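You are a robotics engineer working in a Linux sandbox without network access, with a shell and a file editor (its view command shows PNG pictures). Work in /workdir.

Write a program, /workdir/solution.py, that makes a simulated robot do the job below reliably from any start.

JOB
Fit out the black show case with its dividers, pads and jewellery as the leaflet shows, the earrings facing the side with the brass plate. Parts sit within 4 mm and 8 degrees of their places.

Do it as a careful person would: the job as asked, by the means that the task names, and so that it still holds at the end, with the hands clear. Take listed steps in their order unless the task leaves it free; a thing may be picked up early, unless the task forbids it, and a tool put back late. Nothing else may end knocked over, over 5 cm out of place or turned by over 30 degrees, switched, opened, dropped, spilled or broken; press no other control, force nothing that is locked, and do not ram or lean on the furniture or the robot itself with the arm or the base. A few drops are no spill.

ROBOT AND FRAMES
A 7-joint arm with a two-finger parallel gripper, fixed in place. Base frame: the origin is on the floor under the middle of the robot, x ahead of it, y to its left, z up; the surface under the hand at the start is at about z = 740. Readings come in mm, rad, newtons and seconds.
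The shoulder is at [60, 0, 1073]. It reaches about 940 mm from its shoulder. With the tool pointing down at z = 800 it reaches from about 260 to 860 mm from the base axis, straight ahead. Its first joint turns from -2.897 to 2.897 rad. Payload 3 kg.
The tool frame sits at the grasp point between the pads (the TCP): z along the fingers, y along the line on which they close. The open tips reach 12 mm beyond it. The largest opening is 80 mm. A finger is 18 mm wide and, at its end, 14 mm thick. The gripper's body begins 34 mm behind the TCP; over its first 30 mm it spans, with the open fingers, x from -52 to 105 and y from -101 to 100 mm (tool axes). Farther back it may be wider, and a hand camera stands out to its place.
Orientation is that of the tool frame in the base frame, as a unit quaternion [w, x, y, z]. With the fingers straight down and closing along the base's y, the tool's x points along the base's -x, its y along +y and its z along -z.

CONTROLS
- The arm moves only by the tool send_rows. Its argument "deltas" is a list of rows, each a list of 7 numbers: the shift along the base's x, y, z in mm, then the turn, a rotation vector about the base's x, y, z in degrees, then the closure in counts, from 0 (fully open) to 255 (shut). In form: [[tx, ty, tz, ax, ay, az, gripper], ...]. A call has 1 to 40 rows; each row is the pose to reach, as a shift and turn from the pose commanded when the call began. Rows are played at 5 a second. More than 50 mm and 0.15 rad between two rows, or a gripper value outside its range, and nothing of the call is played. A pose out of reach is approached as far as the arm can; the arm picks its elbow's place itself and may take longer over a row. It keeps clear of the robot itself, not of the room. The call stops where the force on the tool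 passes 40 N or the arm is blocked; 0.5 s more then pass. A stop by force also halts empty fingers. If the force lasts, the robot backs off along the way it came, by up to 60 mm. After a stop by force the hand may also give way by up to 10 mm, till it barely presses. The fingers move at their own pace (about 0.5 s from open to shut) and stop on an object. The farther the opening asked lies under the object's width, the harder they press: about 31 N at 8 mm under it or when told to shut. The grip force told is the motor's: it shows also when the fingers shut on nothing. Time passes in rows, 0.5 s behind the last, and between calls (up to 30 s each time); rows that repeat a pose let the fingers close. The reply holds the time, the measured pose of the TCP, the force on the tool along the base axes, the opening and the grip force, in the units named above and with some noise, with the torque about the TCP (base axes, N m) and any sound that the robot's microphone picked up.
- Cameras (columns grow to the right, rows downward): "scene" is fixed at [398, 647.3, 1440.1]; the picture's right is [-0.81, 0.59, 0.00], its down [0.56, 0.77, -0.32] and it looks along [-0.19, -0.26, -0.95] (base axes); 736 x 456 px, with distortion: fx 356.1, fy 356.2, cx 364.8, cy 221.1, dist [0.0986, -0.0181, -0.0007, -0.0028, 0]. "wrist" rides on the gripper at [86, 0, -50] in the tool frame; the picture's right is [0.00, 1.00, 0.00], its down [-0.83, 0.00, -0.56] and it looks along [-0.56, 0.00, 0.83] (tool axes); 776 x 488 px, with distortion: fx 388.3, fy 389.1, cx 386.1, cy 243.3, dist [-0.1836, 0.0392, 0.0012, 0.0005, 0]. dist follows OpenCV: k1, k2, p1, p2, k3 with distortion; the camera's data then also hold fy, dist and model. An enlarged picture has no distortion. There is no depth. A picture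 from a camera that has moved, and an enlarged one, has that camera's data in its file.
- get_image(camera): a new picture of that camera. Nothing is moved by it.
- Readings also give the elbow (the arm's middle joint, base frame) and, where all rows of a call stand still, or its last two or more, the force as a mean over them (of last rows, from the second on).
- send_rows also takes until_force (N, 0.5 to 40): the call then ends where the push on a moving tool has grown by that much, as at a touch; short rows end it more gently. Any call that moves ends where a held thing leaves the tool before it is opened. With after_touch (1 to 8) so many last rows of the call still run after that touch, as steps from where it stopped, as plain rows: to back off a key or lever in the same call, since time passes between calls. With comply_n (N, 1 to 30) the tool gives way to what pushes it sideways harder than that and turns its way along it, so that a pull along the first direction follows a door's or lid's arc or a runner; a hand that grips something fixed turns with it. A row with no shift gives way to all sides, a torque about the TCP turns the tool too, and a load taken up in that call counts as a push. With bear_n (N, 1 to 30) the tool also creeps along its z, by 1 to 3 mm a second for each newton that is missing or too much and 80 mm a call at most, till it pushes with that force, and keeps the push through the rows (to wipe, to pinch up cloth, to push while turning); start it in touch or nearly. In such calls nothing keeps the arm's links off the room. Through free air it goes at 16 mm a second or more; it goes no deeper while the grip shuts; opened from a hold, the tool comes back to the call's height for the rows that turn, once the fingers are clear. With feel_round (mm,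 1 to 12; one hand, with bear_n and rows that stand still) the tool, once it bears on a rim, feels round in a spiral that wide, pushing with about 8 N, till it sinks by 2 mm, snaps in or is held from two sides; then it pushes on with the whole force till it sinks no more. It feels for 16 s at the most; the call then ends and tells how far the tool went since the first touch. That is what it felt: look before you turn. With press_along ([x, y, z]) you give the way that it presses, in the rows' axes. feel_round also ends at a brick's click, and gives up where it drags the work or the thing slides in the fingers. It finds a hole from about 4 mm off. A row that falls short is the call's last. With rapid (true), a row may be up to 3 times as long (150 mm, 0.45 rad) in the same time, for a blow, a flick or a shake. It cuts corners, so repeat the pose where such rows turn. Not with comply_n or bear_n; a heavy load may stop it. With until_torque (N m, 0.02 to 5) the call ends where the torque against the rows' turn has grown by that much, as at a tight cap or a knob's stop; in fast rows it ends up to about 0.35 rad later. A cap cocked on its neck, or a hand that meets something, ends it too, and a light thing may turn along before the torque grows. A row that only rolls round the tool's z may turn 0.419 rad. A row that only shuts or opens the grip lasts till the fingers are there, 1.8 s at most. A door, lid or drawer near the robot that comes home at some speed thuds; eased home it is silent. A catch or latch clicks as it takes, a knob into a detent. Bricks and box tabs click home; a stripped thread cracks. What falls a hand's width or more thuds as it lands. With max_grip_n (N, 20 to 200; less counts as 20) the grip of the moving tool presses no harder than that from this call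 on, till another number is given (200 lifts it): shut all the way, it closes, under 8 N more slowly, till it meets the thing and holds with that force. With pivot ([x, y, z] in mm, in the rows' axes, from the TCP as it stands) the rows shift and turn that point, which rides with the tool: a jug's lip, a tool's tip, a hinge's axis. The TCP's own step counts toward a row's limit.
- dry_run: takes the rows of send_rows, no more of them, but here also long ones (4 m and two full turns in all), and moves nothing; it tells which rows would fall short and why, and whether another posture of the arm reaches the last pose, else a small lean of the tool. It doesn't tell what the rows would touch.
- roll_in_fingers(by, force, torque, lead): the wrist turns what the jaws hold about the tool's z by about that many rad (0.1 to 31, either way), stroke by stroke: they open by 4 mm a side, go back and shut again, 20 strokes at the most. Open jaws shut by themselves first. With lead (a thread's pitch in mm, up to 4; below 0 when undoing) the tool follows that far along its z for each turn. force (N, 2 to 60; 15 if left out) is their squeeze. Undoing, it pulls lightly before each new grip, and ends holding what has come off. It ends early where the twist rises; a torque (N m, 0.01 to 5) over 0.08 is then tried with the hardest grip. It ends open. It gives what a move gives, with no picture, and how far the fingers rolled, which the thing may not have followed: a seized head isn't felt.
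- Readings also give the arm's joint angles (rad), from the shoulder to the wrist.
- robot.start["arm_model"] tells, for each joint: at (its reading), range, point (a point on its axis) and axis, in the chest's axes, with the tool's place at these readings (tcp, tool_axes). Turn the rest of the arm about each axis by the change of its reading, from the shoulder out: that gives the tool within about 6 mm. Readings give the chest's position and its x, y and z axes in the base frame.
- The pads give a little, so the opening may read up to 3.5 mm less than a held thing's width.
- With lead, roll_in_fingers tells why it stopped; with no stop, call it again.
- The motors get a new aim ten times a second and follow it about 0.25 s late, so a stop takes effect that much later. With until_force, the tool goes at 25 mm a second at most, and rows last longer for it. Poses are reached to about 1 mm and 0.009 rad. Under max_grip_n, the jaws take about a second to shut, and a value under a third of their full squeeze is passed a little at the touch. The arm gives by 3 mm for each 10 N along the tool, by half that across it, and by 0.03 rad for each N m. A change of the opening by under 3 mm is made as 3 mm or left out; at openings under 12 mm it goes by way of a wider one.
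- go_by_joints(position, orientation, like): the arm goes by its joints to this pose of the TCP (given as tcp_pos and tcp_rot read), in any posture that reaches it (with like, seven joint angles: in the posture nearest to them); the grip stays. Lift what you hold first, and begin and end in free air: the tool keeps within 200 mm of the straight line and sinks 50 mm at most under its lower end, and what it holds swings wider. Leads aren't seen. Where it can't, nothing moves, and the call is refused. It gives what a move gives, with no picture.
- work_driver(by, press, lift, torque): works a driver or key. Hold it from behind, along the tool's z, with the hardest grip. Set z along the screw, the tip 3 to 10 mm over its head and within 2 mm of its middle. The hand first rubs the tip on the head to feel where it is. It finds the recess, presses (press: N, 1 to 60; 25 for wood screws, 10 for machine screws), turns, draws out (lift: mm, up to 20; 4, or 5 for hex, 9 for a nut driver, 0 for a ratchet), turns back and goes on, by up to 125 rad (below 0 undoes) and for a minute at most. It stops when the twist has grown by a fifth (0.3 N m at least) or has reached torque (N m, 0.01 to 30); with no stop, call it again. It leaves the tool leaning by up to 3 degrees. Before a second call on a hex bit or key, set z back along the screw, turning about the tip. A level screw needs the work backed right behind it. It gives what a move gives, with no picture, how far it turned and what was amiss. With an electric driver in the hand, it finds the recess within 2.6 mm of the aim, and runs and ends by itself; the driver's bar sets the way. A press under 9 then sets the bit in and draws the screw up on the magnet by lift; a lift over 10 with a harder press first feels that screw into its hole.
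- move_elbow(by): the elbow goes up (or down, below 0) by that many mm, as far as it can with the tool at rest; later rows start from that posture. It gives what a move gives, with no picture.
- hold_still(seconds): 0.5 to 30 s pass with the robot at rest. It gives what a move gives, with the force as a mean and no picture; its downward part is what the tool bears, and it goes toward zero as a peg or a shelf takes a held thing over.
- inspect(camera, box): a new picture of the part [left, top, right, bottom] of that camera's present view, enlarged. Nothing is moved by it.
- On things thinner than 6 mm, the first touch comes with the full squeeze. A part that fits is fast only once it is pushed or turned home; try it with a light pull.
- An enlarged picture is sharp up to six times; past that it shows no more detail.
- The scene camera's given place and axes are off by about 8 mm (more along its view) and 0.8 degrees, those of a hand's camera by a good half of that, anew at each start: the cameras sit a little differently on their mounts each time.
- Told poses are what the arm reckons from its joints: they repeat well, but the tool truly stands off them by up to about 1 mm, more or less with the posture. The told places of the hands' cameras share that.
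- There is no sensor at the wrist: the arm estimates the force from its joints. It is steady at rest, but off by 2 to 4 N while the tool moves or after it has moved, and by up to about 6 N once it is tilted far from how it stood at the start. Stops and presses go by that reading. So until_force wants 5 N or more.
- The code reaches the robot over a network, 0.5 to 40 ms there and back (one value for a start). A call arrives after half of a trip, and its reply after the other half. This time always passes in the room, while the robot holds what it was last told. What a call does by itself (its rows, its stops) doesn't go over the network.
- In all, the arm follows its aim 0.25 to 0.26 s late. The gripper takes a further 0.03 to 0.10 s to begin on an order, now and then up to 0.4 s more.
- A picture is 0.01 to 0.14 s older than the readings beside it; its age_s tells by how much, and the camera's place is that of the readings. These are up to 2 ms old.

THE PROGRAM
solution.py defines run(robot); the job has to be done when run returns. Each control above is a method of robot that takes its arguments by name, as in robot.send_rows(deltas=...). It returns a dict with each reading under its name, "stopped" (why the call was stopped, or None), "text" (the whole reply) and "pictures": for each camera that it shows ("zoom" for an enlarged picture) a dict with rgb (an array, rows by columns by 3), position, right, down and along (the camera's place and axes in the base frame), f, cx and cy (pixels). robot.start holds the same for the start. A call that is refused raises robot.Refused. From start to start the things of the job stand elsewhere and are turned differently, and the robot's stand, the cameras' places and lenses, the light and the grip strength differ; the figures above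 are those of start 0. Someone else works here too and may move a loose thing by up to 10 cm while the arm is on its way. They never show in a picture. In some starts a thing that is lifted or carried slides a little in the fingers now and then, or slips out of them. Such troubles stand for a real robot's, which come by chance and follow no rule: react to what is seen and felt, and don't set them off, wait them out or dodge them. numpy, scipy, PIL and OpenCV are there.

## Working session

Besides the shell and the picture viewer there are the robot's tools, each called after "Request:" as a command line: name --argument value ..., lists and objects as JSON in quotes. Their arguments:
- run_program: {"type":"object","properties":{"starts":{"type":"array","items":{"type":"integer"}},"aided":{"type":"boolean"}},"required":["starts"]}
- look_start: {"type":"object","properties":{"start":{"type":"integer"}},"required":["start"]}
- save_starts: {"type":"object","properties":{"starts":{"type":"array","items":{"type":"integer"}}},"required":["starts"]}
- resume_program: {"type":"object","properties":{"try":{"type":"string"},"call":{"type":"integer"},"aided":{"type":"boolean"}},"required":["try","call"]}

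Start 0 reads:
t: 0.0
tcp_pos: [238.0, 344.7, 1012.7]
tcp_rot: [0.0, 0.0, 1.0, 0.0]
force: [0.0, 0.0, 0.0]
torque: [0.0, 0.0, 0.0]
grip_width: 80.0
gripper_force: 0.1
joint angles: [1.073, -0.414, 0.019, 2.66, 0.01, 0.895, 1.086]
elbow: [34.3, -43.9, 1396.0]
chest position: [0.1, -0.1, 1072.9]
chest axes: [[1.0, 0.0, 0.0], [0.0, 1.0, 0.0], [0.0, 0.0, 1.0]]
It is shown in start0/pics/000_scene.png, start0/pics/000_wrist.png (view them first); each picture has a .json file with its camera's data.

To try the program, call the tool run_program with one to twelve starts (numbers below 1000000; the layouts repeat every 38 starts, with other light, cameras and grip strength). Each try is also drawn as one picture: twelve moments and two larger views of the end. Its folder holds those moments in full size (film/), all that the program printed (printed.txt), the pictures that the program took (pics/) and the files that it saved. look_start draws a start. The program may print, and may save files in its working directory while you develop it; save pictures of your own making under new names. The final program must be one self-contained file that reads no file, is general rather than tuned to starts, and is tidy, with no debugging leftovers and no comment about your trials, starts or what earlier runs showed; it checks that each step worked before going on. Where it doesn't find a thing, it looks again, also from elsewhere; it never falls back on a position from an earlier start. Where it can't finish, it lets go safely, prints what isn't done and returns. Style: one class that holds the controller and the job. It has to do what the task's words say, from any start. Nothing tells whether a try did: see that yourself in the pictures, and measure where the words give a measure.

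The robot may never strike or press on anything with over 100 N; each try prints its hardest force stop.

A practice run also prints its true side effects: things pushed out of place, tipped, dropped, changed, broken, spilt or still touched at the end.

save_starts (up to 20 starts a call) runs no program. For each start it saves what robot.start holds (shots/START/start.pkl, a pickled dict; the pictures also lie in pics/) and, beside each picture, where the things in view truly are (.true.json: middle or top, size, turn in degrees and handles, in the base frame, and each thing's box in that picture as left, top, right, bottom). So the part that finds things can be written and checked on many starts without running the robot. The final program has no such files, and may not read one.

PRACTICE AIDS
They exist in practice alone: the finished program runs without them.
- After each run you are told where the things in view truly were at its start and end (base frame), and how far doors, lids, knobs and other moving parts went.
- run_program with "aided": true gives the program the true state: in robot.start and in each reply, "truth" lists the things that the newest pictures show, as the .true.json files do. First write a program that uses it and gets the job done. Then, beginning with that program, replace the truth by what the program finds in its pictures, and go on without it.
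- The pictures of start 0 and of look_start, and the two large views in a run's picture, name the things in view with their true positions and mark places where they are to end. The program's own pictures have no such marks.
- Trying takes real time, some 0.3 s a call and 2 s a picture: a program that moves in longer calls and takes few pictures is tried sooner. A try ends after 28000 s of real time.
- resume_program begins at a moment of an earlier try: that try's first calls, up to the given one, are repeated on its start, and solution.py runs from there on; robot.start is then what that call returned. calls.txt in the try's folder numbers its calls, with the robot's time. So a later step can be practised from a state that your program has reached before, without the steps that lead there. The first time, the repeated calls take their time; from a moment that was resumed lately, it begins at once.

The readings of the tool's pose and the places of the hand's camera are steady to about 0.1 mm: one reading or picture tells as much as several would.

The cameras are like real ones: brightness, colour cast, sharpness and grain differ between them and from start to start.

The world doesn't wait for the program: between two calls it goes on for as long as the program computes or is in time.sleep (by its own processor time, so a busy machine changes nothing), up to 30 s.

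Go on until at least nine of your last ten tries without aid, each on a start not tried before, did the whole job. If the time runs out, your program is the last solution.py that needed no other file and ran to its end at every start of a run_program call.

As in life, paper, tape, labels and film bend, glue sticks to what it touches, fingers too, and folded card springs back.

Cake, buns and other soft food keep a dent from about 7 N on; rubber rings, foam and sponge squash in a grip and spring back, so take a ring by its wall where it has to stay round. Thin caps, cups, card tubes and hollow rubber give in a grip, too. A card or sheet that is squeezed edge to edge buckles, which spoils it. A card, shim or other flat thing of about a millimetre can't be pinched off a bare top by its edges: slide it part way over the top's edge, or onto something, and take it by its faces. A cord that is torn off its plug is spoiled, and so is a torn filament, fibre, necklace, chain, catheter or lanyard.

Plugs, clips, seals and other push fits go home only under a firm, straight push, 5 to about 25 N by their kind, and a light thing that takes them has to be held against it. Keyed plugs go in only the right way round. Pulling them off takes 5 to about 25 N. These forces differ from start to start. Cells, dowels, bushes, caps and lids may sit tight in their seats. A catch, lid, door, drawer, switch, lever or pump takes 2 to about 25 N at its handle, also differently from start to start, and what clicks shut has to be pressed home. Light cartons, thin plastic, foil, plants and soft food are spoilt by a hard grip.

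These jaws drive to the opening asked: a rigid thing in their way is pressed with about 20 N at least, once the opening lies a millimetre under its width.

```bash
cd /workdir; ls -laR . | head -50; cat start0/pics/*.json; nproc; free -g; python3 -V
```

```text
.:
total 16
drwxr-xr-x  4 agent agent 4096 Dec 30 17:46 .
drwxr-xr-x 22 root  root  4096 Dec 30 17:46 ..
drwxr-xr-x  2 agent agent 4096 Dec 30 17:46 pics
drwxr-xr-x  3 agent agent 4096 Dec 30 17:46 start0

./pics:
total 8
drwxr-xr-x 2 agent agent 4096 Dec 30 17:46 .
drwxr-xr-x 4 agent agent 4096 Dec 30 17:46 ..

./start0:
total 12
drwxr-xr-x 3 agent agent 4096 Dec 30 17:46 .
drwxr-xr-x 4 agent agent 4096 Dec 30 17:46 ..
drwxr-xr-x 2 agent agent 4096 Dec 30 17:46 pics

./start0/pics:
total 1132
drwxr-xr-x 2 agent agent   4096 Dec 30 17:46 .
drwxr-xr-x 3 agent agent   4096 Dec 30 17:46 ..
-rw-r--r-- 1 agent agent    275 Jan  1  1970 000_scene.json
-rw-r--r-- 1 agent agent 546081 Jan  1  1970 000_scene.png
-rw-r--r-- 1 agent agent    271 Jan  1  1970 000_wrist.json
-rw-r--r-- 1 agent agent 593146 Jan  1  1970 000_wrist.png
{"position": [398.0, 647.3, 1440.1], "right": [-0.8082, 0.589, 0.0], "down": [0.5577, 0.7652, -0.3216], "along": [-0.1894, -0.2599, -0.9469], "f": 356.1, "cx": 364.8, "cy": 221.1, "fy": 356.2, "dist": [0.0986, -0.0181, -0.0007, -0.0028, 0], "model": "radial", "age_s": 0.081}{"position": [151.9, 345.4, 1063.4], "right": [0.0002, 1.0, 0.0004], "down": [0.8269, -0.0004, 0.5623], "along": [0.5623, 0.0002, -0.8269], "f": 388.3, "cx": 386.1, "cy": 243.3, "fy": 389.1, "dist": [-0.1836, 0.0392, 0.0012, 0.0005, 0], "model": "radial", "age_s": 0.043}2
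               total        used        free      shared  buff/cache   available
Mem:               3           0           3           0           0           3
Swap:              0           0           0
Python 3.13.15
```

View /workdir/start0/pics/000_scene.png

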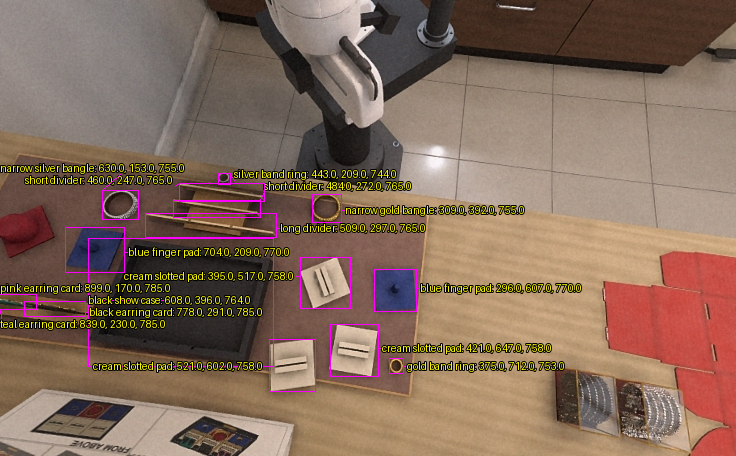

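View /workdir/start0/pics/000_wrist.png

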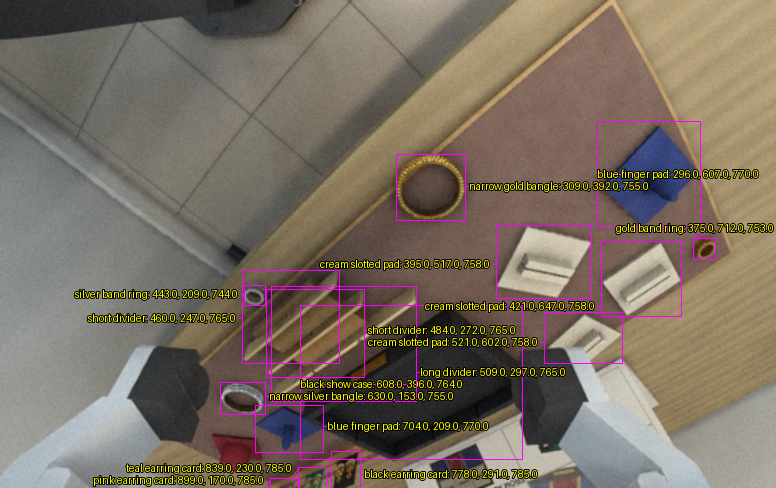

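Request:
save_starts --starts '[0,1,2,3,4,5,6,7,8,9,10,11,12,13,14,15,16,17,18,19]'

```text
shots/0: start.pkl, pics/000_scene.true.json, pics/000_wrist.true.json
shots/1: start.pkl, pics/000_scene.true.json, pics/000_wrist.true.json
shots/2: start.pkl, pics/000_scene.true.json, pics/000_wrist.true.json
shots/3: start.pkl, pics/000_scene.true.json, pics/000_wrist.true.json
shots/4: start.pkl, pics/000_scene.true.json, pics/000_wrist.true.json
shots/5: start.pkl, pics/000_scene.true.json, pics/000_wrist.true.json
shots/6: start.pkl, pics/000_scene.true.json, pics/000_wrist.true.json
shots/7: start.pkl, pics/000_scene.true.json, pics/000_wrist.true.json
shots/8: start.pkl, pics/000_scene.true.json, pics/000_wrist.true.json
shots/9: start.pkl, pics/000_scene.true.json, pics/000_wrist.true.json
shots/10: start.pkl, pics/000_scene.true.json, pics/000_wrist.true.json
shots/11: start.pkl, pics/000_scene.true.json, pics/000_wrist.true.json
shots/12: start.pkl, pics/000_scene.true.json, pics/000_wrist.true.json
shots/13: start.pkl, pics/000_scene.true.json, pics/000_wrist.true.json
shots/14: start.pkl, pics/000_scene.true.json, pics/000_wrist.true.json
shots/15: start.pkl, pics/000_scene.true.json, pics/000_wrist.true.json
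shots/16: start.pkl, pics/000_scene.true.json, pics/000_wrist.true.json
shots/17: start.pkl, pics/000_scene.true.json, pics/000_wrist.true.json
shots/18: start.pkl, pics/000_scene.true.json, pics/000_wrist.true.json
shots/19: start.pkl, pics/000_scene.true.json, pics/000_wrist.true.json
```

Request:
look_start --start 1

```text
t: 0.0
tcp_pos: [365.8, 423.7, 1033.4]
tcp_rot: [0.0, 0.0, 1.0, 0.0]
force: [0.0, 0.0, 0.0]
torque: [0.0, 0.0, 0.0]
grip_width: 80.1
gripper_force: 0.1
joint angles: [0.941, -0.033, 0.003, 2.21, 0.0, 0.963, 0.946]
elbow: [102.0, 58.0, 1392.1]
chest position: [0.0, -0.1, 1073.0]
chest axes: [[1.0, 0.0, 0.0], [0.0, 1.0, 0.0], [0.0, 0.0, 1.0]]
pictures: runs/002_start1/pics/000_scene.png, runs/002_start1/pics/000_wrist.png
```

```bash
cd /workdir; ls -R shots/0 runs; cat shots/0/pics/000_scene.true.json; echo; python3 -c "
import pickle
d=pickle.load(open('shots/0/start.pkl','rb'))
for k,v in d.items():
    if k=='pictures':
        for c,p in v.items(): print(c,{a:(b.shape if hasattr(b,'shape') and b.ndim==3 else b) for a,b in p.items()})
    else: print(k,v)
"; pip list 2>/dev/null
```

```text
runs:
002_start1

runs/002_start1:
pics

runs/002_start1/pics:
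000_scene.json
000_scene.png
000_wrist.json
000_wrist.png

shots/0:
pics
start.pkl

shots/0/pics:
000_scene.json
000_scene.png
000_scene.true.json
000_wrist.json
000_wrist.png
000_wrist.true.json
{"time_s": 0.0, "things": [{"name": "black show case", "centre": [608.0, 396.0, 764.0], "size": [258.0, 178.0, 30.0], "yaw": -45.0, "tilt": 0, "foot_top_z": [749.0, 779.0], "box": [88, 238, 273, 366]}, {"name": "long divider", "centre": [509.0, 297.0, 765.0], "size": [243.0, 4.0, 22.0], "yaw": -45.0, "tilt": 0, "foot_top_z": [754.0, 776.0], "box": [145, 213, 276, 237]}, {"name": "short divider", "centre": [484.0, 272.0, 765.0], "size": [163.0, 4.0, 22.0], "yaw": -45.0, "tilt": 0, "foot_top_z": [754.0, 776.0], "box": [173, 200, 260, 217]}, {"name": "short divider", "centre": [460.0, 247.0, 765.0], "size": [163.0, 4.0, 22.0], "yaw": -45.0, "tilt": 0, "foot_top_z": [754.0, 776.0], "box": [179, 183, 264, 201]}, {"name": "cream slotted pad", "centre": [521.0, 602.0, 758.0], "size": [75.0, 75.0, 19.0], "yaw": 150.0, "tilt": 0, "foot_top_z": [749.0, 768.0], "box": [269, 339, 315, 391]}, {"name": "pink earring card", "centre": [899.0, 170.0, 785.0], "size": [50.0, 5.0, 64.0], "yaw": -45.0, "tilt": 5, "foot_top_z": [753.0, 817.0], "box": [-39, 294, -16, 301]}, {"name": "cream slotted pad", "centre": [421.0, 647.0, 758.0], "size": [75.0, 75.0, 19.0], "yaw": -45.0, "tilt": 0, "foot_top_z": [749.0, 768.0], "box": [330, 324, 378, 376]}, {"name": "black earring card", "centre": [778.0, 291.0, 785.0], "size": [50.0, 5.0, 64.0], "yaw": -45.0, "tilt": 5, "foot_top_z": [753.0, 817.0], "box": [24, 301, 85, 316]}, {"name": "cream slotted pad", "centre": [395.0, 517.0, 758.0], "size": [75.0, 75.0, 19.0], "yaw": 76.0, "tilt": 0, "foot_top_z": [749.0, 768.0], "box": [300, 257, 350, 308]}, {"name": "teal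 earring card", "centre": [839.0, 230.0, 785.0], "size": [50.0, 5.0, 64.0], "yaw": -45.0, "tilt": 5, "foot_top_z": [753.0, 817.0], "box": [-33, 294, 36, 309]}, {"name": "blue finger pad", "centre": [296.0, 607.0, 770.0], "size": [75.0, 75.0, 42.0], "yaw": 56.0, "tilt": 0, "foot_top_z": [749.0, 791.0], "box": [374, 269, 416, 311]}, {"name": "gold band ring", "centre": [375.0, 712.0, 753.0], "size": [23.0, 21.0, 9.0], "yaw": -167.0, "tilt": 0, "foot_top_z": [749.0, 758.0], "box": [389, 358, 403, 373]}, {"name": "narrow gold bangle", "centre": [309.0, 392.0, 755.0], "size": [60.0, 60.0, 12.0], "yaw": 88.0, "tilt": 0, "foot_top_z": [749.0, 761.0], "box": [312, 194, 341, 222]}, {"name": "blue finger pad", "centre": [704.0, 209.0, 770.0], "size": [75.0, 75.0, 42.0], "yaw": -45.0, "tilt": 0, "foot_top_z": [749.0, 791.0], "box": [65, 227, 124, 272]}, {"name": "silver band ring", "centre": [443.0, 209.0, 744.0], "size": [23.0, 21.0, 9.0], "yaw": 143.0, "tilt": 0, "foot_top_z": [740.0, 749.0], "box": [218, 173, 230, 184]}, {"name": "narrow silver bangle", "centre": [630.0, 153.0, 755.0], "size": [60.0, 60.0, 12.0], "yaw": -112.0, "tilt": 0, "foot_top_z": [749.0, 761.0], "box": [102, 190, 138, 219]}]}
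stopped None
text t: 0.0
tcp_pos: [238.0, 344.7, 1012.7]
tcp_rot: [0.0, 0.0, 1.0, 0.0]
force: [0.0, 0.0, 0.0]
torque: [0.0, 0.0, 0.0]
grip_width: 80.0
gripper_force: 0.1
joint angles: [1.073, -0.414, 0.019, 2.66, 0.01, 0.895, 1.086]
elbow: [34.3, -43.9, 1396.0]
chest position: [0.1, -0.1, 1072.9]
chest axes: [[1.0, 0.0, 0.0], [0.0, 1.0, 0.0], [0.0, 0.0, 1.0]]
t 0.0
tcp_pos [238.0, 344.7, 1012.7]
tcp_rot [0.0, 0.0, 1.0, 0.0]
force [0.0, 0.0, 0.0]
torque [0.0, 0.0, 0.0]
grip_width 80.0
gripper_force 0.1
joint angles [1.073, -0.414, 0.019, 2.66, 0.01, 0.895, 1.086]
elbow [34.3, -43.9, 1396.0]
chest position [0.1, -0.1, 1072.9]
chest axes [[1.0, 0.0, 0.0], [0.0, 1.0, 0.0], [0.0, 0.0, 1.0]]
scene {'position': array([ 398. ,  647.3, 1440.1]), 'right': array([-0.8082,  0.589 ,  0.    ]), 'down': array([ 0.5577,  0.7652, -0.3216]), 'along': array([-0.1894, -0.2599, -0.9469]), 'f': 356.1, 'cx': 364.8, 'cy': 221.1, 'fy': 356.2, 'dist': array([ 0.0986, -0.0181, -0.0007, -0.0028,  0.    ]), 'model': 'radial', 'age_s': 0.081, 'rgb': (456, 736, 3)}
wrist {'position': array([ 151.9,  345.4, 1063.4]), 'right': array([2.e-04, 1.e+00, 4.e-04]), 'down': array([ 8.269e-01, -4.000e-04,  5.623e-01]), 'along': array([ 5.623e-01,  2.000e-04, -8.269e-01]), 'f': 388.3, 'cx': 386.1, 'cy': 243.3, 'fy': 389.1, 'dist': array([-0.1836,  0.0392,  0.0012,  0.0005,  0.    ]), 'model': 'radial', 'age_s': 0.043, 'rgb': (488, 776, 3)}
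arm_model {'at': [1.07425, -0.41312, 0.01937, 2.65953, 0.01012, 0.8957, 1.08559], 'range': [[-2.86234, 2.86234], [-1.72788, 1.72788], [-2.86234, 2.86234], [0.10472, 3.03687], [-2.86234, 2.86234], [-0.57596, 3.12414], [-3.64774, 2.07694]], 'point': [[60.0, 0.0, 0.0], [60.0, 0.0, 0.0], [-0.4, -111.5, 289.4], [34.1, -44.4, 322.5], [197.2, 266.7, 146.8], [197.2, 266.7, 146.8], [238.2, 344.5, 39.7]], 'axis': [[0.0, 0.0, 1.0], [-0.8792, 0.4765, 0.0], [-0.1913, -0.353, 0.9159], [-0.8875, 0.4608, -0.0078], [0.3639, 0.6903, -0.6254], [-0.8846, 0.4664, 0.0001], [-0.0003, -0.0003, -1.0]], 'slides': [False, False, False, False, False, False, False], 'tcp': [238.2, 344.5, -60.3], 'tool_axes': [[-1.0, 0.0001, 0.0003], [0.0001, 1.0, -0.0003], [-0.0003, -0.0003, -1.0]]}
```

View /workdir/runs/002_start1/pics/000_scene.png

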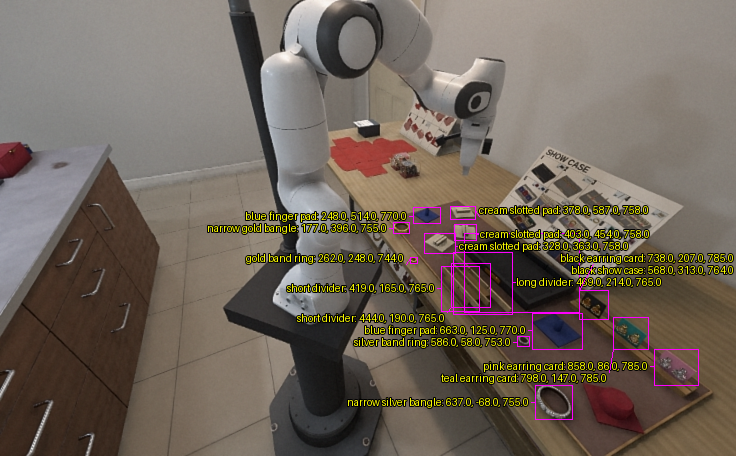

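Request:
save_starts --starts '[20,21,22,23,24,25,26,27,28,29,30,31,32,33,34,35,36,37]'

```text
shots/20: start.pkl, pics/000_scene.true.json, pics/000_wrist.true.json
shots/21: start.pkl, pics/000_scene.true.json, pics/000_wrist.true.json
shots/22: start.pkl, pics/000_scene.true.json, pics/000_wrist.true.json
shots/23: start.pkl, pics/000_scene.true.json, pics/000_wrist.true.json
shots/24: start.pkl, pics/000_scene.true.json, pics/000_wrist.true.json
shots/25: start.pkl, pics/000_scene.true.json, pics/000_wrist.true.json
shots/26: start.pkl, pics/000_scene.true.json, pics/000_wrist.true.json
shots/27: start.pkl, pics/000_scene.true.json, pics/000_wrist.true.json
shots/28: start.pkl, pics/000_scene.true.json, pics/000_wrist.true.json
shots/29: start.pkl, pics/000_scene.true.json, pics/000_wrist.true.json
shots/30: start.pkl, pics/000_scene.true.json, pics/000_wrist.true.json
shots/31: start.pkl, pics/000_scene.true.json, pics/000_wrist.true.json
shots/32: start.pkl, pics/000_scene.true.json, pics/000_wrist.true.json
shots/33: start.pkl, pics/000_scene.true.json, pics/000_wrist.true.json
shots/34: start.pkl, pics/000_scene.true.json, pics/000_wrist.true.json
shots/35: start.pkl, pics/000_scene.true.json, pics/000_wrist.true.json
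shots/36: start.pkl, pics/000_scene.true.json, pics/000_wrist.true.json
shots/37: start.pkl, pics/000_scene.true.json, pics/000_wrist.true.json
```

```bash
cd /workdir; mkdir -p w; cat > w/mont.py <<'E'
import cv2, numpy as np, sys
def mont(files, out, cols=3, w=640, labels=None):
    ims=[]
    for i,f in enumerate(files):
        im=cv2.imread(f) if isinstance(f,str) else f
        h=int(im.shape[0]*w/im.shape[1])
        im=cv2.resize(im,(w,h),interpolation=cv2.INTER_AREA if w<im.shape[1] else cv2.INTER_CUBIC)
        if labels: cv2.putText(im,str(labels[i]),(5,22),0,0.7,(0,255,255),2)
        ims.append(im)
    H=max(i.shape[0] for i in ims)
    ims=[np.pad(i,((0,H-i.shape[0]),(0,0),(0,0))) for i in ims]
    while len(ims)%cols: ims.append(np.zeros_like(ims[0]))
    cv2.imwrite(out,np.vstack([np.hstack(ims[i:i+cols]) for i in range(0,len(ims),cols)]))
E
cd w; python3 -c "
from mont import *
for k in range(0,38,12):
    r=list(range(k,min(38,k+12)))
    mont([f'../shots/{i}/pics/000_scene.png' for i in r],f'sc{k}.png',labels=r,w=600)
    mont([f'../shots/{i}/pics/000_wrist.png' for i in r],f'wr{k}.png',labels=r,w=600)
import pickle,json
for i in range(38):
    d=pickle.load(open(f'../shots/{i}/start.pkl','rb'))
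    T={}
    for c in ('scene','wrist'):
        for t in json.load(open(f'../shots/{i}/pics/000_{c}.true.json'))['things']:
            T[(t['name'],tuple(t['centre']))]=t
    case=[t for t in T.values() if 'case' in t['name']]
    p=d['pictures']
    print(i,d['tcp_pos'],d['tcp_rot'],d['chest position'],[(c['centre'],c['yaw'],c['size']) for c in case],len(T),p['scene']['position'],p['scene']['f'],p['scene']['rgb'].shape,p['wrist']['f'],p['wrist']['rgb'].shape)
"
```

```text
0 [238.0, 344.7, 1012.7] [0.0, 0.0, 1.0, 0.0] [0.1, -0.1, 1072.9] [([608.0, 396.0, 764.0], -45.0, [258.0, 178.0, 30.0])] 16 [ 398.   647.3 1440.1] 356.1 (456, 736, 3) 388.3 (488, 776, 3)
1 [365.8, 423.7, 1033.4] [0.0, 0.0, 1.0, 0.0] [0.0, -0.1, 1073.0] [([568.0, 313.0, 764.0], -45.0, [258.0, 178.0, 30.0])] 16 [ 397.  -492.1 1443.8] 300.7 (456, 736, 3) 388.3 (488, 776, 3)
2 [479.3, -78.2, 1008.1] [0.0, 0.0, 1.0, 0.0] [-0.1, -0.1, 1073.2] [([558.0, 7.0, 764.0], -90.0, [258.0, 178.0, 30.0])] 16 [  50.1  641.7 1443.6] 290.2 (456, 736, 3) 388.3 (488, 776, 3)
3 [-10.8, 516.8, 1078.7] [0.0, 0.0, 1.0, 0.0] [0.1, -0.1, 1073.0] [([449.0, 481.0, 764.0], -46.0, [258.0, 178.0, 30.0])] 16 [ 220.4  499.  1439.6] 267.1 (456, 736, 3) 388.3 (488, 776, 3)
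4 [407.8, -50.0, 1092.3] [-0.001, 0.0, 1.0, 0.0] [-0.0, 0.1, 1073.0] [([608.0, 325.0, 764.0], -45.0, [258.0, 178.0, 30.0])] 16 [  49.8 -641.5 1443.9] 359.2 (456, 736, 3) 388.3 (488, 776, 3)
5 [251.0, 490.1, 1092.4] [0.0, 0.0, 1.0, 0.0] [0.1, -0.1, 1073.1] [([447.0, 434.0, 764.0], -44.0, [258.0, 178.0, 30.0])] 16 [ 401.4  647.1 1440.1] 305.5 (456, 736, 3) 388.3 (488, 776, 3)
6 [231.9, 340.0, 1054.3] [0.0, 0.001, 1.0, 0.0] [0.1, -0.1, 1073.0] [([530.0, 400.0, 764.0], -47.0, [258.0, 178.0, 30.0])] 16 [ 222.3  497.  1280.2] 246.4 (456, 736, 3) 388.3 (488, 776, 3)
7 [220.5, 350.6, 1084.8] [0.0, 0.001, 1.0, 0.0] [-0.1, 0.1, 1073.1] [([552.0, 385.0, 764.0], -47.0, [258.0, 178.0, 30.0])] 16 [ 223.5 -492.6 1443.5] 352.0 (456, 736, 3) 388.3 (488, 776, 3)
8 [104.6, 520.3, 990.2] [0.0, 0.0, 1.0, 0.0] [0.1, 0.0, 1073.0] [([491.0, 366.0, 764.0], -45.0, [258.0, 178.0, 30.0])] 16 [ 395.9  646.6 1281. ] 236.9 (456, 736, 3) 388.3 (488, 776, 3)
9 [219.2, 391.6, 1075.5] [0.0, -0.001, 1.0, 0.0] [-0.1, 0.1, 1073.1] [([578.0, 285.0, 764.0], -45.0, [258.0, 178.0, 30.0])] 16 [ 219.3  645.  1440.9] 333.5 (456, 736, 3) 388.3 (488, 776, 3)
10 [525.4, -31.6, 1004.7] [0.0, -0.001, 1.0, 0.0] [0.0, -0.0, 1072.9] [([619.0, 390.0, 764.0], -46.0, [258.0, 178.0, 30.0])] 16 [  56.   645.1 1283. ] 322.3 (456, 736, 3) 388.3 (488, 776, 3)
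11 [506.8, 199.7, 1078.6] [0.0, 0.0, 1.0, 0.0] [-0.0, -0.2, 1072.8] [([724.0, -152.0, 764.0], -89.0, [258.0, 178.0, 30.0])] 16 [ 227.2  493.6 1285.9] 314.1 (456, 736, 3) 388.3 (488, 776, 3)
12 [383.5, -14.2, 1087.7] [0.0, 0.0, 1.0, 0.0] [0.1, -0.2, 1073.1] [([515.0, 341.0, 764.0], -48.0, [258.0, 178.0, 30.0])] 16 [  56.7  646.5 1282.8] 274.4 (456, 736, 3) 388.3 (488, 776, 3)
13 [545.5, 54.7, 1024.7] [-0.001, 0.0, 1.0, 0.0] [-0.2, 0.0, 1073.0] [([607.0, 394.0, 764.0], -45.0, [258.0, 178.0, 30.0])] 16 [ 224.8  496.8 1281.3] 236.9 (456, 736, 3) 388.3 (488, 776, 3)
14 [485.0, -26.0, 1017.6] [0.0, 0.001, 1.0, 0.001] [0.1, -0.1, 1072.8] [([600.0, 345.0, 764.0], -44.0, [258.0, 178.0, 30.0])] 16 [ 226.6  500.9 1281.9] 236.9 (456, 736, 3) 388.3 (488, 776, 3)
15 [441.5, 87.1, 991.5] [-0.001, 0.0, 1.0, 0.0] [0.1, -0.1, 1072.9] [([591.0, 428.0, 764.0], -45.0, [258.0, 178.0, 30.0])] 16 [ 397.   497.9 1440.2] 266.1 (456, 736, 3) 388.3 (488, 776, 3)
16 [260.4, 434.6, 1096.7] [0.0, 0.0, 1.0, 0.0] [0.0, -0.1, 1073.0] [([531.0, 387.0, 764.0], -44.0, [258.0, 178.0, 30.0])] 16 [ 398.5  647.5 1440. ] 321.5 (456, 736, 3) 388.3 (488, 776, 3)
17 [259.4, 327.8, 1000.5] [0.0, 0.0, 1.0, 0.0] [0.0, 0.1, 1073.1] [([563.0, 540.0, 764.0], 127.0, [258.0, 178.0, 30.0])] 16 [  55.3  651.2 1441.7] 318.3 (456, 736, 3) 388.3 (488, 776, 3)
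18 [108.5, 492.1, 1081.0] [0.0, -0.001, 1.0, 0.0] [-0.3, 0.2, 1072.8] [([507.0, 353.0, 764.0], -44.0, [258.0, 178.0, 30.0])] 16 [ 218.3  643.9 1441.6] 236.9 (456, 736, 3) 388.3 (488, 776, 3)
19 [249.9, 413.4, 1041.4] [0.0, 0.0, 1.0, 0.0] [0.0, 0.0, 1072.8] [([573.0, 275.0, 764.0], -46.0, [258.0, 178.0, 30.0])] 16 [ 220.9 -641.1 1444.6] 345.1 (456, 736, 3) 388.3 (488, 776, 3)
20 [371.0, 313.0, 1053.3] [0.0, 0.0, 1.0, 0.0] [-0.0, 0.0, 1073.0] [([572.0, 372.0, 764.0], -47.0, [258.0, 178.0, 30.0])] 16 [ 221.6 -491.7 1283.9] 358.8 (456, 736, 3) 388.3 (488, 776, 3)
21 [440.9, -222.0, 1000.9] [0.0, 0.0, 1.0, 0.0] [-0.0, -0.0, 1073.0] [([575.0, -12.0, 764.0], -89.0, [258.0, 178.0, 30.0])] 16 [  57.5  644.  1285.8] 284.4 (456, 736, 3) 388.3 (488, 776, 3)
22 [246.9, 449.9, 1041.2] [0.0, 0.0, 1.0, 0.001] [-0.1, -0.0, 1073.1] [([431.0, 357.0, 764.0], -47.0, [258.0, 178.0, 30.0])] 16 [ 398.1  644.4 1281.4] 285.7 (456, 736, 3) 388.3 (488, 776, 3)
23 [261.3, 475.0, 1014.2] [0.0, 0.0, 1.0, 0.0] [0.1, -0.1, 1073.0] [([527.0, 406.0, 764.0], -45.0, [258.0, 178.0, 30.0])] 16 [ 222.4 -491.4 1444.5] 331.9 (456, 736, 3) 388.3 (488, 776, 3)
24 [398.3, -155.8, 1041.9] [0.0, 0.0, 1.0, 0.0] [-0.3, -0.1, 1072.9] [([555.0, -54.0, 764.0], -88.0, [258.0, 178.0, 30.0])] 16 [ 402.5  642.2 1283.5] 339.6 (456, 736, 3) 388.3 (488, 776, 3)
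25 [415.8, 317.0, 994.9] [0.0, 0.001, 1.0, 0.0] [-0.1, -0.1, 1072.9] [([506.0, 361.0, 764.0], -46.0, [258.0, 178.0, 30.0])] 16 [ 225.3 -492.2 1445.4] 311.2 (456, 736, 3) 388.3 (488, 776, 3)
26 [202.5, 408.8, 1018.1] [0.0, 0.0, 1.0, 0.0] [-0.0, 0.2, 1073.1] [([494.0, 385.0, 764.0], -46.0, [258.0, 178.0, 30.0])] 16 [ 398.9  498.4 1439.7] 373.2 (456, 736, 3) 388.3 (488, 776, 3)
27 [161.0, 407.4, 997.9] [0.0, 0.0, 1.0, 0.0] [-0.1, 0.1, 1073.1] [([485.0, 379.0, 764.0], -46.0, [258.0, 178.0, 30.0])] 16 [ 398.2  495.7 1440.6] 236.9 (456, 736, 3) 388.3 (488, 776, 3)
28 [479.6, -73.0, 1018.2] [0.0, -0.001, 1.0, 0.0] [0.0, 0.1, 1073.1] [([503.0, 352.0, 764.0], -45.0, [258.0, 178.0, 30.0])] 16 [  51.9  643.2 1282.3] 275.2 (456, 736, 3) 388.3 (488, 776, 3)
29 [25.5, 424.5, 1099.1] [-0.001, 0.001, 1.0, 0.0] [0.0, 0.2, 1073.1] [([544.0, 461.0, 764.0], -44.0, [258.0, 178.0, 30.0])] 16 [  51.2  644.3 1281.3] 241.1 (456, 736, 3) 388.3 (488, 776, 3)
30 [470.9, 21.8, 1042.4] [0.0, 0.0, 1.0, 0.0] [0.1, 0.0, 1073.0] [([476.0, 315.0, 764.0], -46.0, [258.0, 178.0, 30.0])] 16 [ 224.4  646.7 1441.1] 305.9 (456, 736, 3) 388.3 (488, 776, 3)
31 [417.5, 207.7, 1017.7] [0.0, 0.0, 1.0, 0.0] [-0.1, -0.2, 1073.1] [([423.0, 414.0, 764.0], -46.0, [258.0, 178.0, 30.0])] 16 [ 397.7  645.8 1280.7] 236.9 (456, 736, 3) 388.3 (488, 776, 3)
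32 [364.3, 425.2, 1041.5] [0.0, 0.0, 1.0, 0.0] [0.2, 0.1, 1072.8] [([656.0, 364.0, 764.0], -45.0, [258.0, 178.0, 30.0])] 16 [ 224.1 -641.7 1285.2] 325.9 (456, 736, 3) 388.3 (488, 776, 3)
33 [389.0, 196.7, 1095.4] [0.0, 0.0, 1.0, 0.001] [0.0, 0.0, 1073.0] [([528.0, 396.0, 764.0], -45.0, [258.0, 178.0, 30.0])] 16 [  57.4  650.1 1442.5] 283.4 (456, 736, 3) 388.3 (488, 776, 3)
34 [390.7, 126.3, 1088.3] [0.0, 0.0, 1.0, 0.0] [-0.1, -0.1, 1073.0] [([550.0, 317.0, 764.0], -42.0, [258.0, 178.0, 30.0])] 16 [ 222.5 -492.9 1442.6] 314.1 (456, 736, 3) 388.3 (488, 776, 3)
35 [386.8, 87.4, 1058.9] [0.0, -0.001, 1.0, 0.0] [0.1, -0.0, 1073.1] [([522.0, 334.0, 764.0], -46.0, [258.0, 178.0, 30.0])] 16 [  57.9  501.5 1443.4] 236.9 (456, 736, 3) 388.3 (488, 776, 3)
36 [353.5, 434.2, 1032.4] [0.0, 0.0, 1.0, 0.0] [0.0, 0.0, 1073.0] [([547.0, 397.0, 764.0], -45.0, [258.0, 178.0, 30.0])] 16 [ 217.7 -493.4 1442.2] 283.5 (456, 736, 3) 388.3 (488, 776, 3)
37 [376.2, 128.3, 1021.1] [0.0, 0.0, 1.0, 0.001] [0.1, 0.0, 1073.0] [([591.0, 421.0, 764.0], -46.0, [258.0, 178.0, 30.0])] 16 [ 225.6  646.4 1281.9] 339.3 (456, 736, 3) 388.3 (488, 776, 3)
```

View /workdir/w/sc0.png

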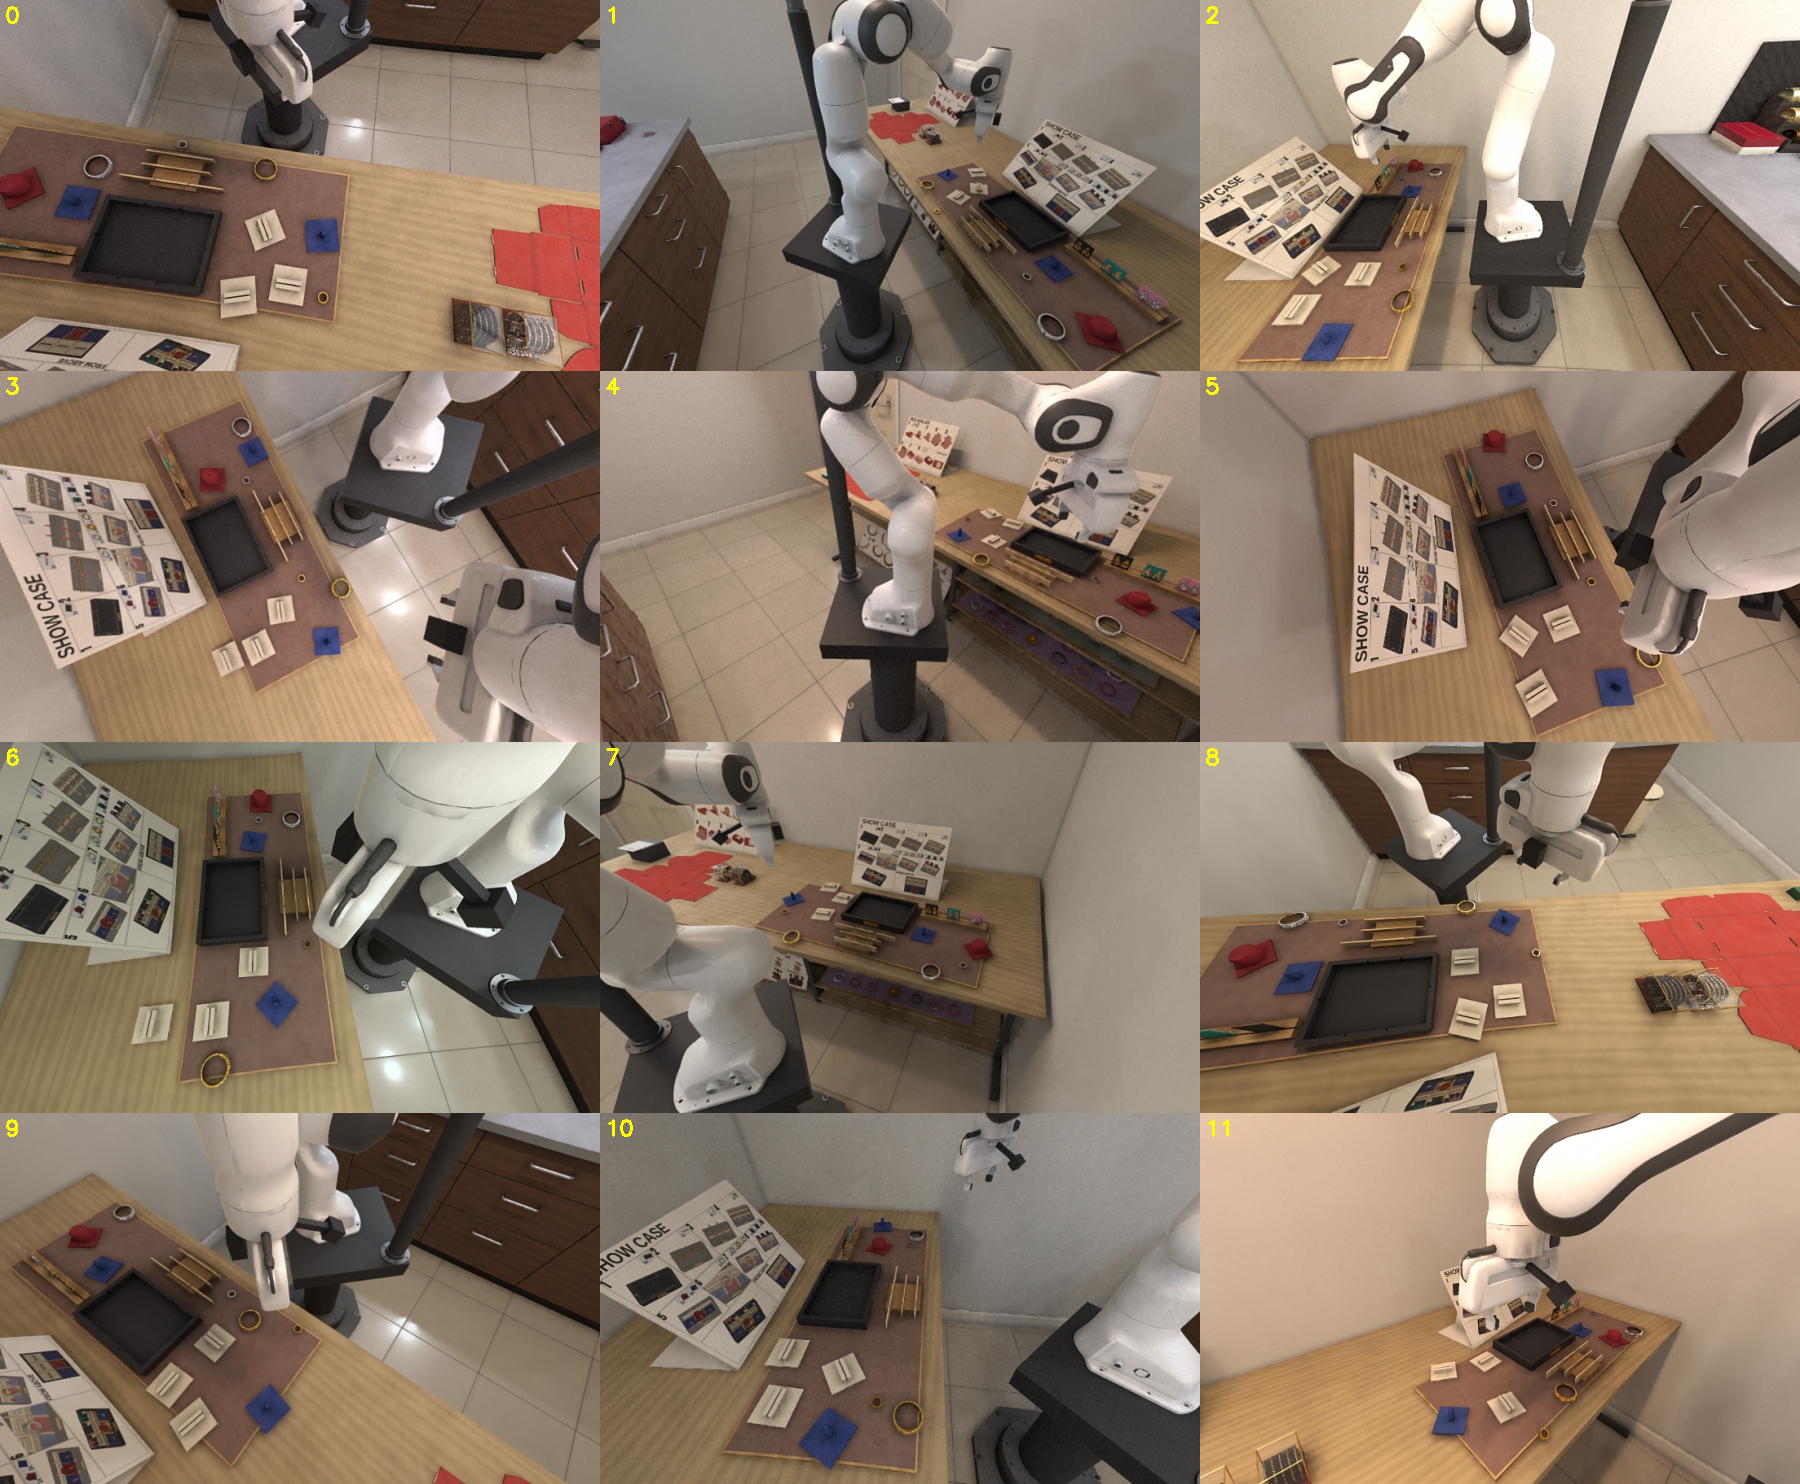

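```bash
cd /workdir/w; cat > tr.py <<'E'
import pickle,json,numpy as np
def truth(i):
    T={}
    for c in ('scene','wrist'):
        for t in json.load(open(f'/workdir/shots/{i}/pics/000_{c}.true.json'))['things']:
            T[(t['name'],tuple(t['centre']))]=t
    return list(T.values())
E
python3 -c "
from tr import *
import collections
names=collections.Counter()
for i in range(38):
    T=truth(i)
    case=[t for t in T if 'case' in t['name']][0]
    a=np.radians(case['yaw']);R=np.array([[np.cos(a),np.sin(a)],[-np.sin(a),np.cos(a)]])
    for t in T: names[t['name']]+=1
    if i in (0,1,2,11,17,6):
      print(i,case)
      for t in sorted(T,key=lambda t:t['name']):
        print('   ',t['name'],np.round(R@(np.array(t['centre'][:2])-case['centre'][:2])),t['size'],round((t['yaw']-case['yaw']+180)%360-180),t['tilt'],t['foot_top_z'],'r=%d'%np.hypot(*t['centre'][:2]),[k for k in t if k not in ('name','centre','size','yaw','tilt','foot_top_z','box')])
print(names)
"
```

```text
0 {'name': 'black show case', 'centre': [608.0, 396.0, 764.0], 'size': [258.0, 178.0, 30.0], 'yaw': -45.0, 'tilt': 0, 'foot_top_z': [749.0, 779.0], 'box': [300, 305, 522, 459]}
    black earring card [194.  46.] [50.0, 5.0, 64.0] 0 5 [753.0, 817.0] r=830 []
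    black show case [0. 0.] [258.0, 178.0, 30.0] 0 0 [749.0, 779.0] r=725 []
    blue finger pad [-370.  -71.] [75.0, 75.0, 42.0] 101 0 [749.0, 791.0] r=675 []
    blue finger pad [200. -64.] [75.0, 75.0, 42.0] 0 0 [749.0, 791.0] r=734 []
    cream slotted pad [-207.   84.] [75.0, 75.0, 19.0] -165 0 [749.0, 768.0] r=796 []
    cream slotted pad [-310.   45.] [75.0, 75.0, 19.0] 0 0 [749.0, 768.0] r=771 []
    cream slotted pad [-236.  -65.] [75.0, 75.0, 19.0] 121 0 [749.0, 768.0] r=650 []
    gold band ring [-388.   59.] [23.0, 21.0, 9.0] -122 0 [749.0, 758.0] r=804 []
    long divider [  -0. -140.] [243.0, 4.0, 22.0] 0 0 [754.0, 776.0] r=589 []
    narrow gold bangle [-209. -214.] [60.0, 60.0, 12.0] 133 0 [749.0, 761.0] r=499 []
    narrow silver bangle [ 187. -156.] [60.0, 60.0, 12.0] -67 0 [749.0, 761.0] r=648 []
    pink earring card [366.  46.] [50.0, 5.0, 64.0] 0 5 [753.0, 817.0] r=914 []
    short divider [  -0. -175.] [163.0, 4.0, 22.0] 0 0 [754.0, 776.0] r=555 []
    short divider [   1. -210.] [163.0, 4.0, 22.0] 0 0 [754.0, 776.0] r=522 []
    silver band ring [  16. -249.] [23.0, 21.0, 9.0] -172 0 [740.0, 749.0] r=489 []
    teal earring card [281.  46.] [50.0, 5.0, 64.0] 0 5 [753.0, 817.0] r=869 []
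1 {'name': 'black show case', 'centre': [568.0, 313.0, 764.0], 'size': [258.0, 178.0, 30.0], 'yaw': -45.0, 'tilt': 0, 'foot_top_z': [749.0, 779.0], 'box': [162, 153, 429, 390]}
    black earring card [195.  45.] [50.0, 5.0, 64.0] 0 6 [753.0, 817.0] r=766 []
    black show case [0. 0.] [258.0, 178.0, 30.0] 0 0 [749.0, 779.0] r=648 []
    blue finger pad [-368.  -84.] [75.0, 75.0, 42.0] 12 0 [749.0, 791.0] r=570 []
    blue finger pad [200. -66.] [75.0, 75.0, 42.0] 0 0 [749.0, 791.0] r=674 []
    cream slotted pad [-216.  -17.] [75.0, 75.0, 19.0] 145 0 [749.0, 768.0] r=607 []
    cream slotted pad [-328.   59.] [75.0, 75.0, 19.0] 71 0 [749.0, 768.0] r=698 []
    cream slotted pad [-205. -134.] [75.0, 75.0, 19.0] -71 0 [749.0, 768.0] r=489 []
    gold band ring [-170. -262.] [23.0, 21.0, 9.0] -63 0 [740.0, 749.0] r=360 []
    long divider [  -0. -140.] [243.0, 4.0, 22.0] 0 0 [754.0, 776.0] r=515 []
    narrow gold bangle [-335. -218.] [60.0, 60.0, 12.0] 36 0 [749.0, 761.0] r=433 []
    narrow silver bangle [ 318. -221.] [60.0, 60.0, 12.0] -5 0 [749.0, 761.0] r=640 []
    pink earring card [366.  45.] [50.0, 5.0, 64.0] 0 6 [753.0, 817.0] r=862 []
    short divider [  -1. -175.] [163.0, 4.0, 22.0] 0 0 [754.0, 776.0] r=482 []
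    short divider [  -1. -210.] [163.0, 4.0, 22.0] 0 0 [754.0, 776.0] r=450 []
    silver band ring [ 193. -168.] [23.0, 21.0, 9.0] 98 0 [749.0, 758.0] r=588 []
    teal earring card [280.  45.] [50.0, 5.0, 64.0] 0 6 [753.0, 817.0] r=811 []
2 {'name': 'black show case', 'centre': [558.0, 7.0, 764.0], 'size': [258.0, 178.0, 30.0], 'yaw': -90.0, 'tilt': 0, 'foot_top_z': [749.0, 779.0], 'box': [328, 105, 658, 299]}
    black earring card [195.  45.] [50.0, 5.0, 64.0] 0 5 [753.0, 817.0] r=631 []
    black show case [0. 0.] [258.0, 178.0, 30.0] 0 0 [749.0, 779.0] r=558 []
    blue finger pad [-386.  -78.] [75.0, 75.0, 42.0] -93 0 [749.0, 791.0] r=620 []
    blue finger pad [179. -90.] [75.0, 75.0, 42.0] 92 0 [749.0, 791.0] r=498 []
    cream slotted pad [-197.   57.] [75.0, 75.0, 19.0] -121 0 [749.0, 768.0] r=647 []
    cream slotted pad [-310.   47.] [75.0, 75.0, 19.0] 0 0 [749.0, 768.0] r=683 []
    cream slotted pad [-212.  -75.] [75.0, 75.0, 19.0] -1 0 [749.0, 768.0] r=530 []
    gold band ring [-192. -186.] [23.0, 21.0, 9.0] -11 0 [749.0, 758.0] r=421 []
    long divider [  -1. -140.] [243.0, 4.0, 22.0] 0 0 [754.0, 776.0] r=418 []
    narrow gold bangle [-295. -223.] [60.0, 60.0, 12.0] 168 0 [749.0, 761.0] r=451 []
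    narrow silver bangle [ 329. -163.] [60.0, 60.0, 12.0] 128 0 [749.0, 761.0] r=509 []
    pink earring card [365.  44.] [50.0, 5.0, 64.0] 0 5 [753.0, 817.0] r=700 []
    short divider [  -1. -175.] [163.0, 4.0, 22.0] 0 0 [754.0, 776.0] r=383 []
    short divider [  -1. -210.] [163.0, 4.0, 22.0] 0 0 [754.0, 776.0] r=348 []
    silver band ring [256. -24.] [23.0, 21.0, 9.0] -14 0 [749.0, 758.0] r=589 []
    teal earring card [280.  44.] [50.0, 5.0, 64.0] 0 5 [753.0, 817.0] r=661 []
6 {'name': 'black show case', 'centre': [530.0, 400.0, 764.0], 'size': [258.0, 178.0, 30.0], 'yaw': -47.0, 'tilt': 0, 'foot_top_z': [749.0, 779.0], 'box': [310, 235, 557, 414]}
    black earring card [195.  45.] [50.0, 5.0, 64.0] 0 5 [753.0, 817.0] r=753 []
    black show case [0. 0.] [258.0, 178.0, 30.0] 0 0 [749.0, 779.0] r=664 []
    blue finger pad [-291. -106.] [75.0, 75.0, 42.0] 43 0 [749.0, 791.0] r=596 []
    blue finger pad [211. -56.] [75.0, 75.0, 42.0] 167 0 [749.0, 791.0] r=666 []
    cream slotted pad [-300.  180.] [75.0, 75.0, 19.0] -1 0 [740.0, 759.0] r=871 []
    cream slotted pad [-310.   46.] [75.0, 75.0, 19.0] 0 0 [749.0, 768.0] r=746 []
    cream slotted pad [-184.  -50.] [75.0, 75.0, 19.0] 178 0 [749.0, 768.0] r=620 []
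    gold band ring [-150. -196.] [23.0, 21.0, 9.0] -34 0 [749.0, 758.0] r=471 []
    long divider [  -1. -140.] [243.0, 4.0, 22.0] 0 0 [754.0, 776.0] r=524 []
    narrow gold bangle [-404.   28.] [60.0, 60.0, 12.0] 140 0 [749.0, 761.0] r=765 []
    narrow silver bangle [ 289. -187.] [60.0, 60.0, 12.0] 118 0 [749.0, 761.0] r=593 []
    pink earring card [364.  45.] [50.0, 5.0, 64.0] 0 5 [753.0, 817.0] r=827 []
    short divider [  -1. -176.] [163.0, 4.0, 22.0] 0 0 [754.0, 776.0] r=489 []
    short divider [  -0. -210.] [163.0, 4.0, 22.0] 0 0 [754.0, 776.0] r=455 []
    silver band ring [293. -77.] [23.0, 21.0, 9.0] -89 0 [749.0, 758.0] r=686 []
    teal earring card [280.  45.] [50.0, 5.0, 64.0] 0 5 [753.0, 817.0] r=787 []
11 {'name': 'black show case', 'centre': [724.0, -152.0, 764.0], 'size': [258.0, 178.0, 30.0], 'yaw': -89.0, 'tilt': 0, 'foot_top_z': [749.0, 779.0], 'box': [13, 209, 232, 339]}
    black earring card [195.  47.] [50.0, 5.0, 64.0] 0 5 [753.0, 817.0] r=847 []
    black show case [0. 0.] [258.0, 178.0, 30.0] 0 0 [749.0, 779.0] r=739 []
    blue finger pad [-406.  -67.] [75.0, 75.0, 42.0] 133 0 [749.0, 791.0] r=697 []
    blue finger pad [201. -65.] [75.0, 75.0, 42.0] 0 0 [749.0, 791.0] r=751 []
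    cream slotted pad [-199.   44.] [75.0, 75.0, 19.0] 0 0 [749.0, 768.0] r=766 []
    cream slotted pad [-325.   98.] [75.0, 75.0, 19.0] 150 0 [749.0, 768.0] r=834 []
    cream slotted pad [-282. -131.] [75.0, 75.0, 19.0] 75 0 [749.0, 768.0] r=601 []
    gold band ring [-272. -243.] [23.0, 21.0, 9.0] -50 33 [738.0, 762.0] r=489 []
    long divider [   2. -140.] [243.0, 4.0, 22.0] 0 0 [754.0, 776.0] r=604 []
    narrow gold bangle [-130. -211.] [60.0, 60.0, 12.0] -76 0 [749.0, 761.0] r=511 []
    narrow silver bangle [ 347. -209.] [60.0, 60.0, 12.0] 71 0 [749.0, 761.0] r=724 []
    pink earring card [365.  48.] [50.0, 5.0, 64.0] 0 5 [753.0, 817.0] r=933 []
    short divider [   1. -175.] [163.0, 4.0, 22.0] 0 0 [754.0, 776.0] r=570 []
    short divider [   1. -210.] [163.0, 4.0, 22.0] 0 0 [754.0, 776.0] r=537 []
    silver band ring [381. -29.] [23.0, 21.0, 9.0] 83 0 [749.0, 758.0] r=881 []
    teal earring card [280.  47.] [50.0, 5.0, 64.0] 0 5 [753.0, 817.0] r=887 []
17 {'name': 'black show case', 'centre': [563.0, 540.0, 764.0], 'size': [258.0, 178.0, 30.0], 'yaw': 127.0, 'tilt': 0, 'foot_top_z': [749.0, 779.0], 'box': [427, 279, 675, 455]}
    black earring card [-194.  -49.] [50.0, 5.0, 64.0] -174 5 [753.0, 817.0] r=830 []
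    black show case [0. 0.] [258.0, 178.0, 30.0] 0 0 [749.0, 779.0] r=780 []
    blue finger pad [313. 204.] [75.0, 75.0, 42.0] -125 0 [749.0, 791.0] r=699 []
    blue finger pad [-205.   42.] [75.0, 75.0, 42.0] 165 0 [749.0, 791.0] r=741 []
    cream slotted pad [198.  -4.] [75.0, 75.0, 19.0] -174 0 [749.0, 768.0] r=831 []
    cream slotted pad [308.   8.] [75.0, 75.0, 19.0] -174 0 [749.0, 768.0] r=864 []
    cream slotted pad [186. 105.] [75.0, 75.0, 19.0] -174 0 [749.0, 768.0] r=724 []
    gold band ring [-172.  241.] [23.0, 21.0, 9.0] -54 43 [738.0, 764.0] r=539 []
    long divider [-21. 158.] [243.0, 4.0, 22.0] -174 0 [754.0, 776.0] r=621 []
    narrow gold bangle [178. 209.] [60.0, 60.0, 12.0] -152 0 [749.0, 761.0] r=627 []
    narrow silver bangle [-371.  168.] [60.0, 60.0, 12.0] 84 0 [749.0, 761.0] r=667 []
    pink earring card [-363.  -68.] [50.0, 5.0, 64.0] -174 5 [753.0, 817.0] r=885 []
    short divider [-25. 193.] [163.0, 4.0, 22.0] -174 0 [754.0, 776.0] r=585 []
    short divider [-29. 227.] [163.0, 4.0, 22.0] -174 0 [754.0, 776.0] r=551 []
    silver band ring [-402.   10.] [23.0, 21.0, 9.0] 43 0 [749.0, 758.0] r=824 []
    teal earring card [-278.  -58.] [50.0, 5.0, 64.0] -174 5 [753.0, 817.0] r=853 []
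Counter({'cream slotted pad': 114, 'short divider': 76, 'blue finger pad': 76, 'black show case': 38, 'long divider': 38, 'pink earring card': 38, 'black earring card': 38, 'teal earring card': 38, 'narrow gold bangle': 38, 'silver band ring': 38, 'narrow silver bangle': 38, 'gold band ring': 37, 'red drum pad': 1})
```

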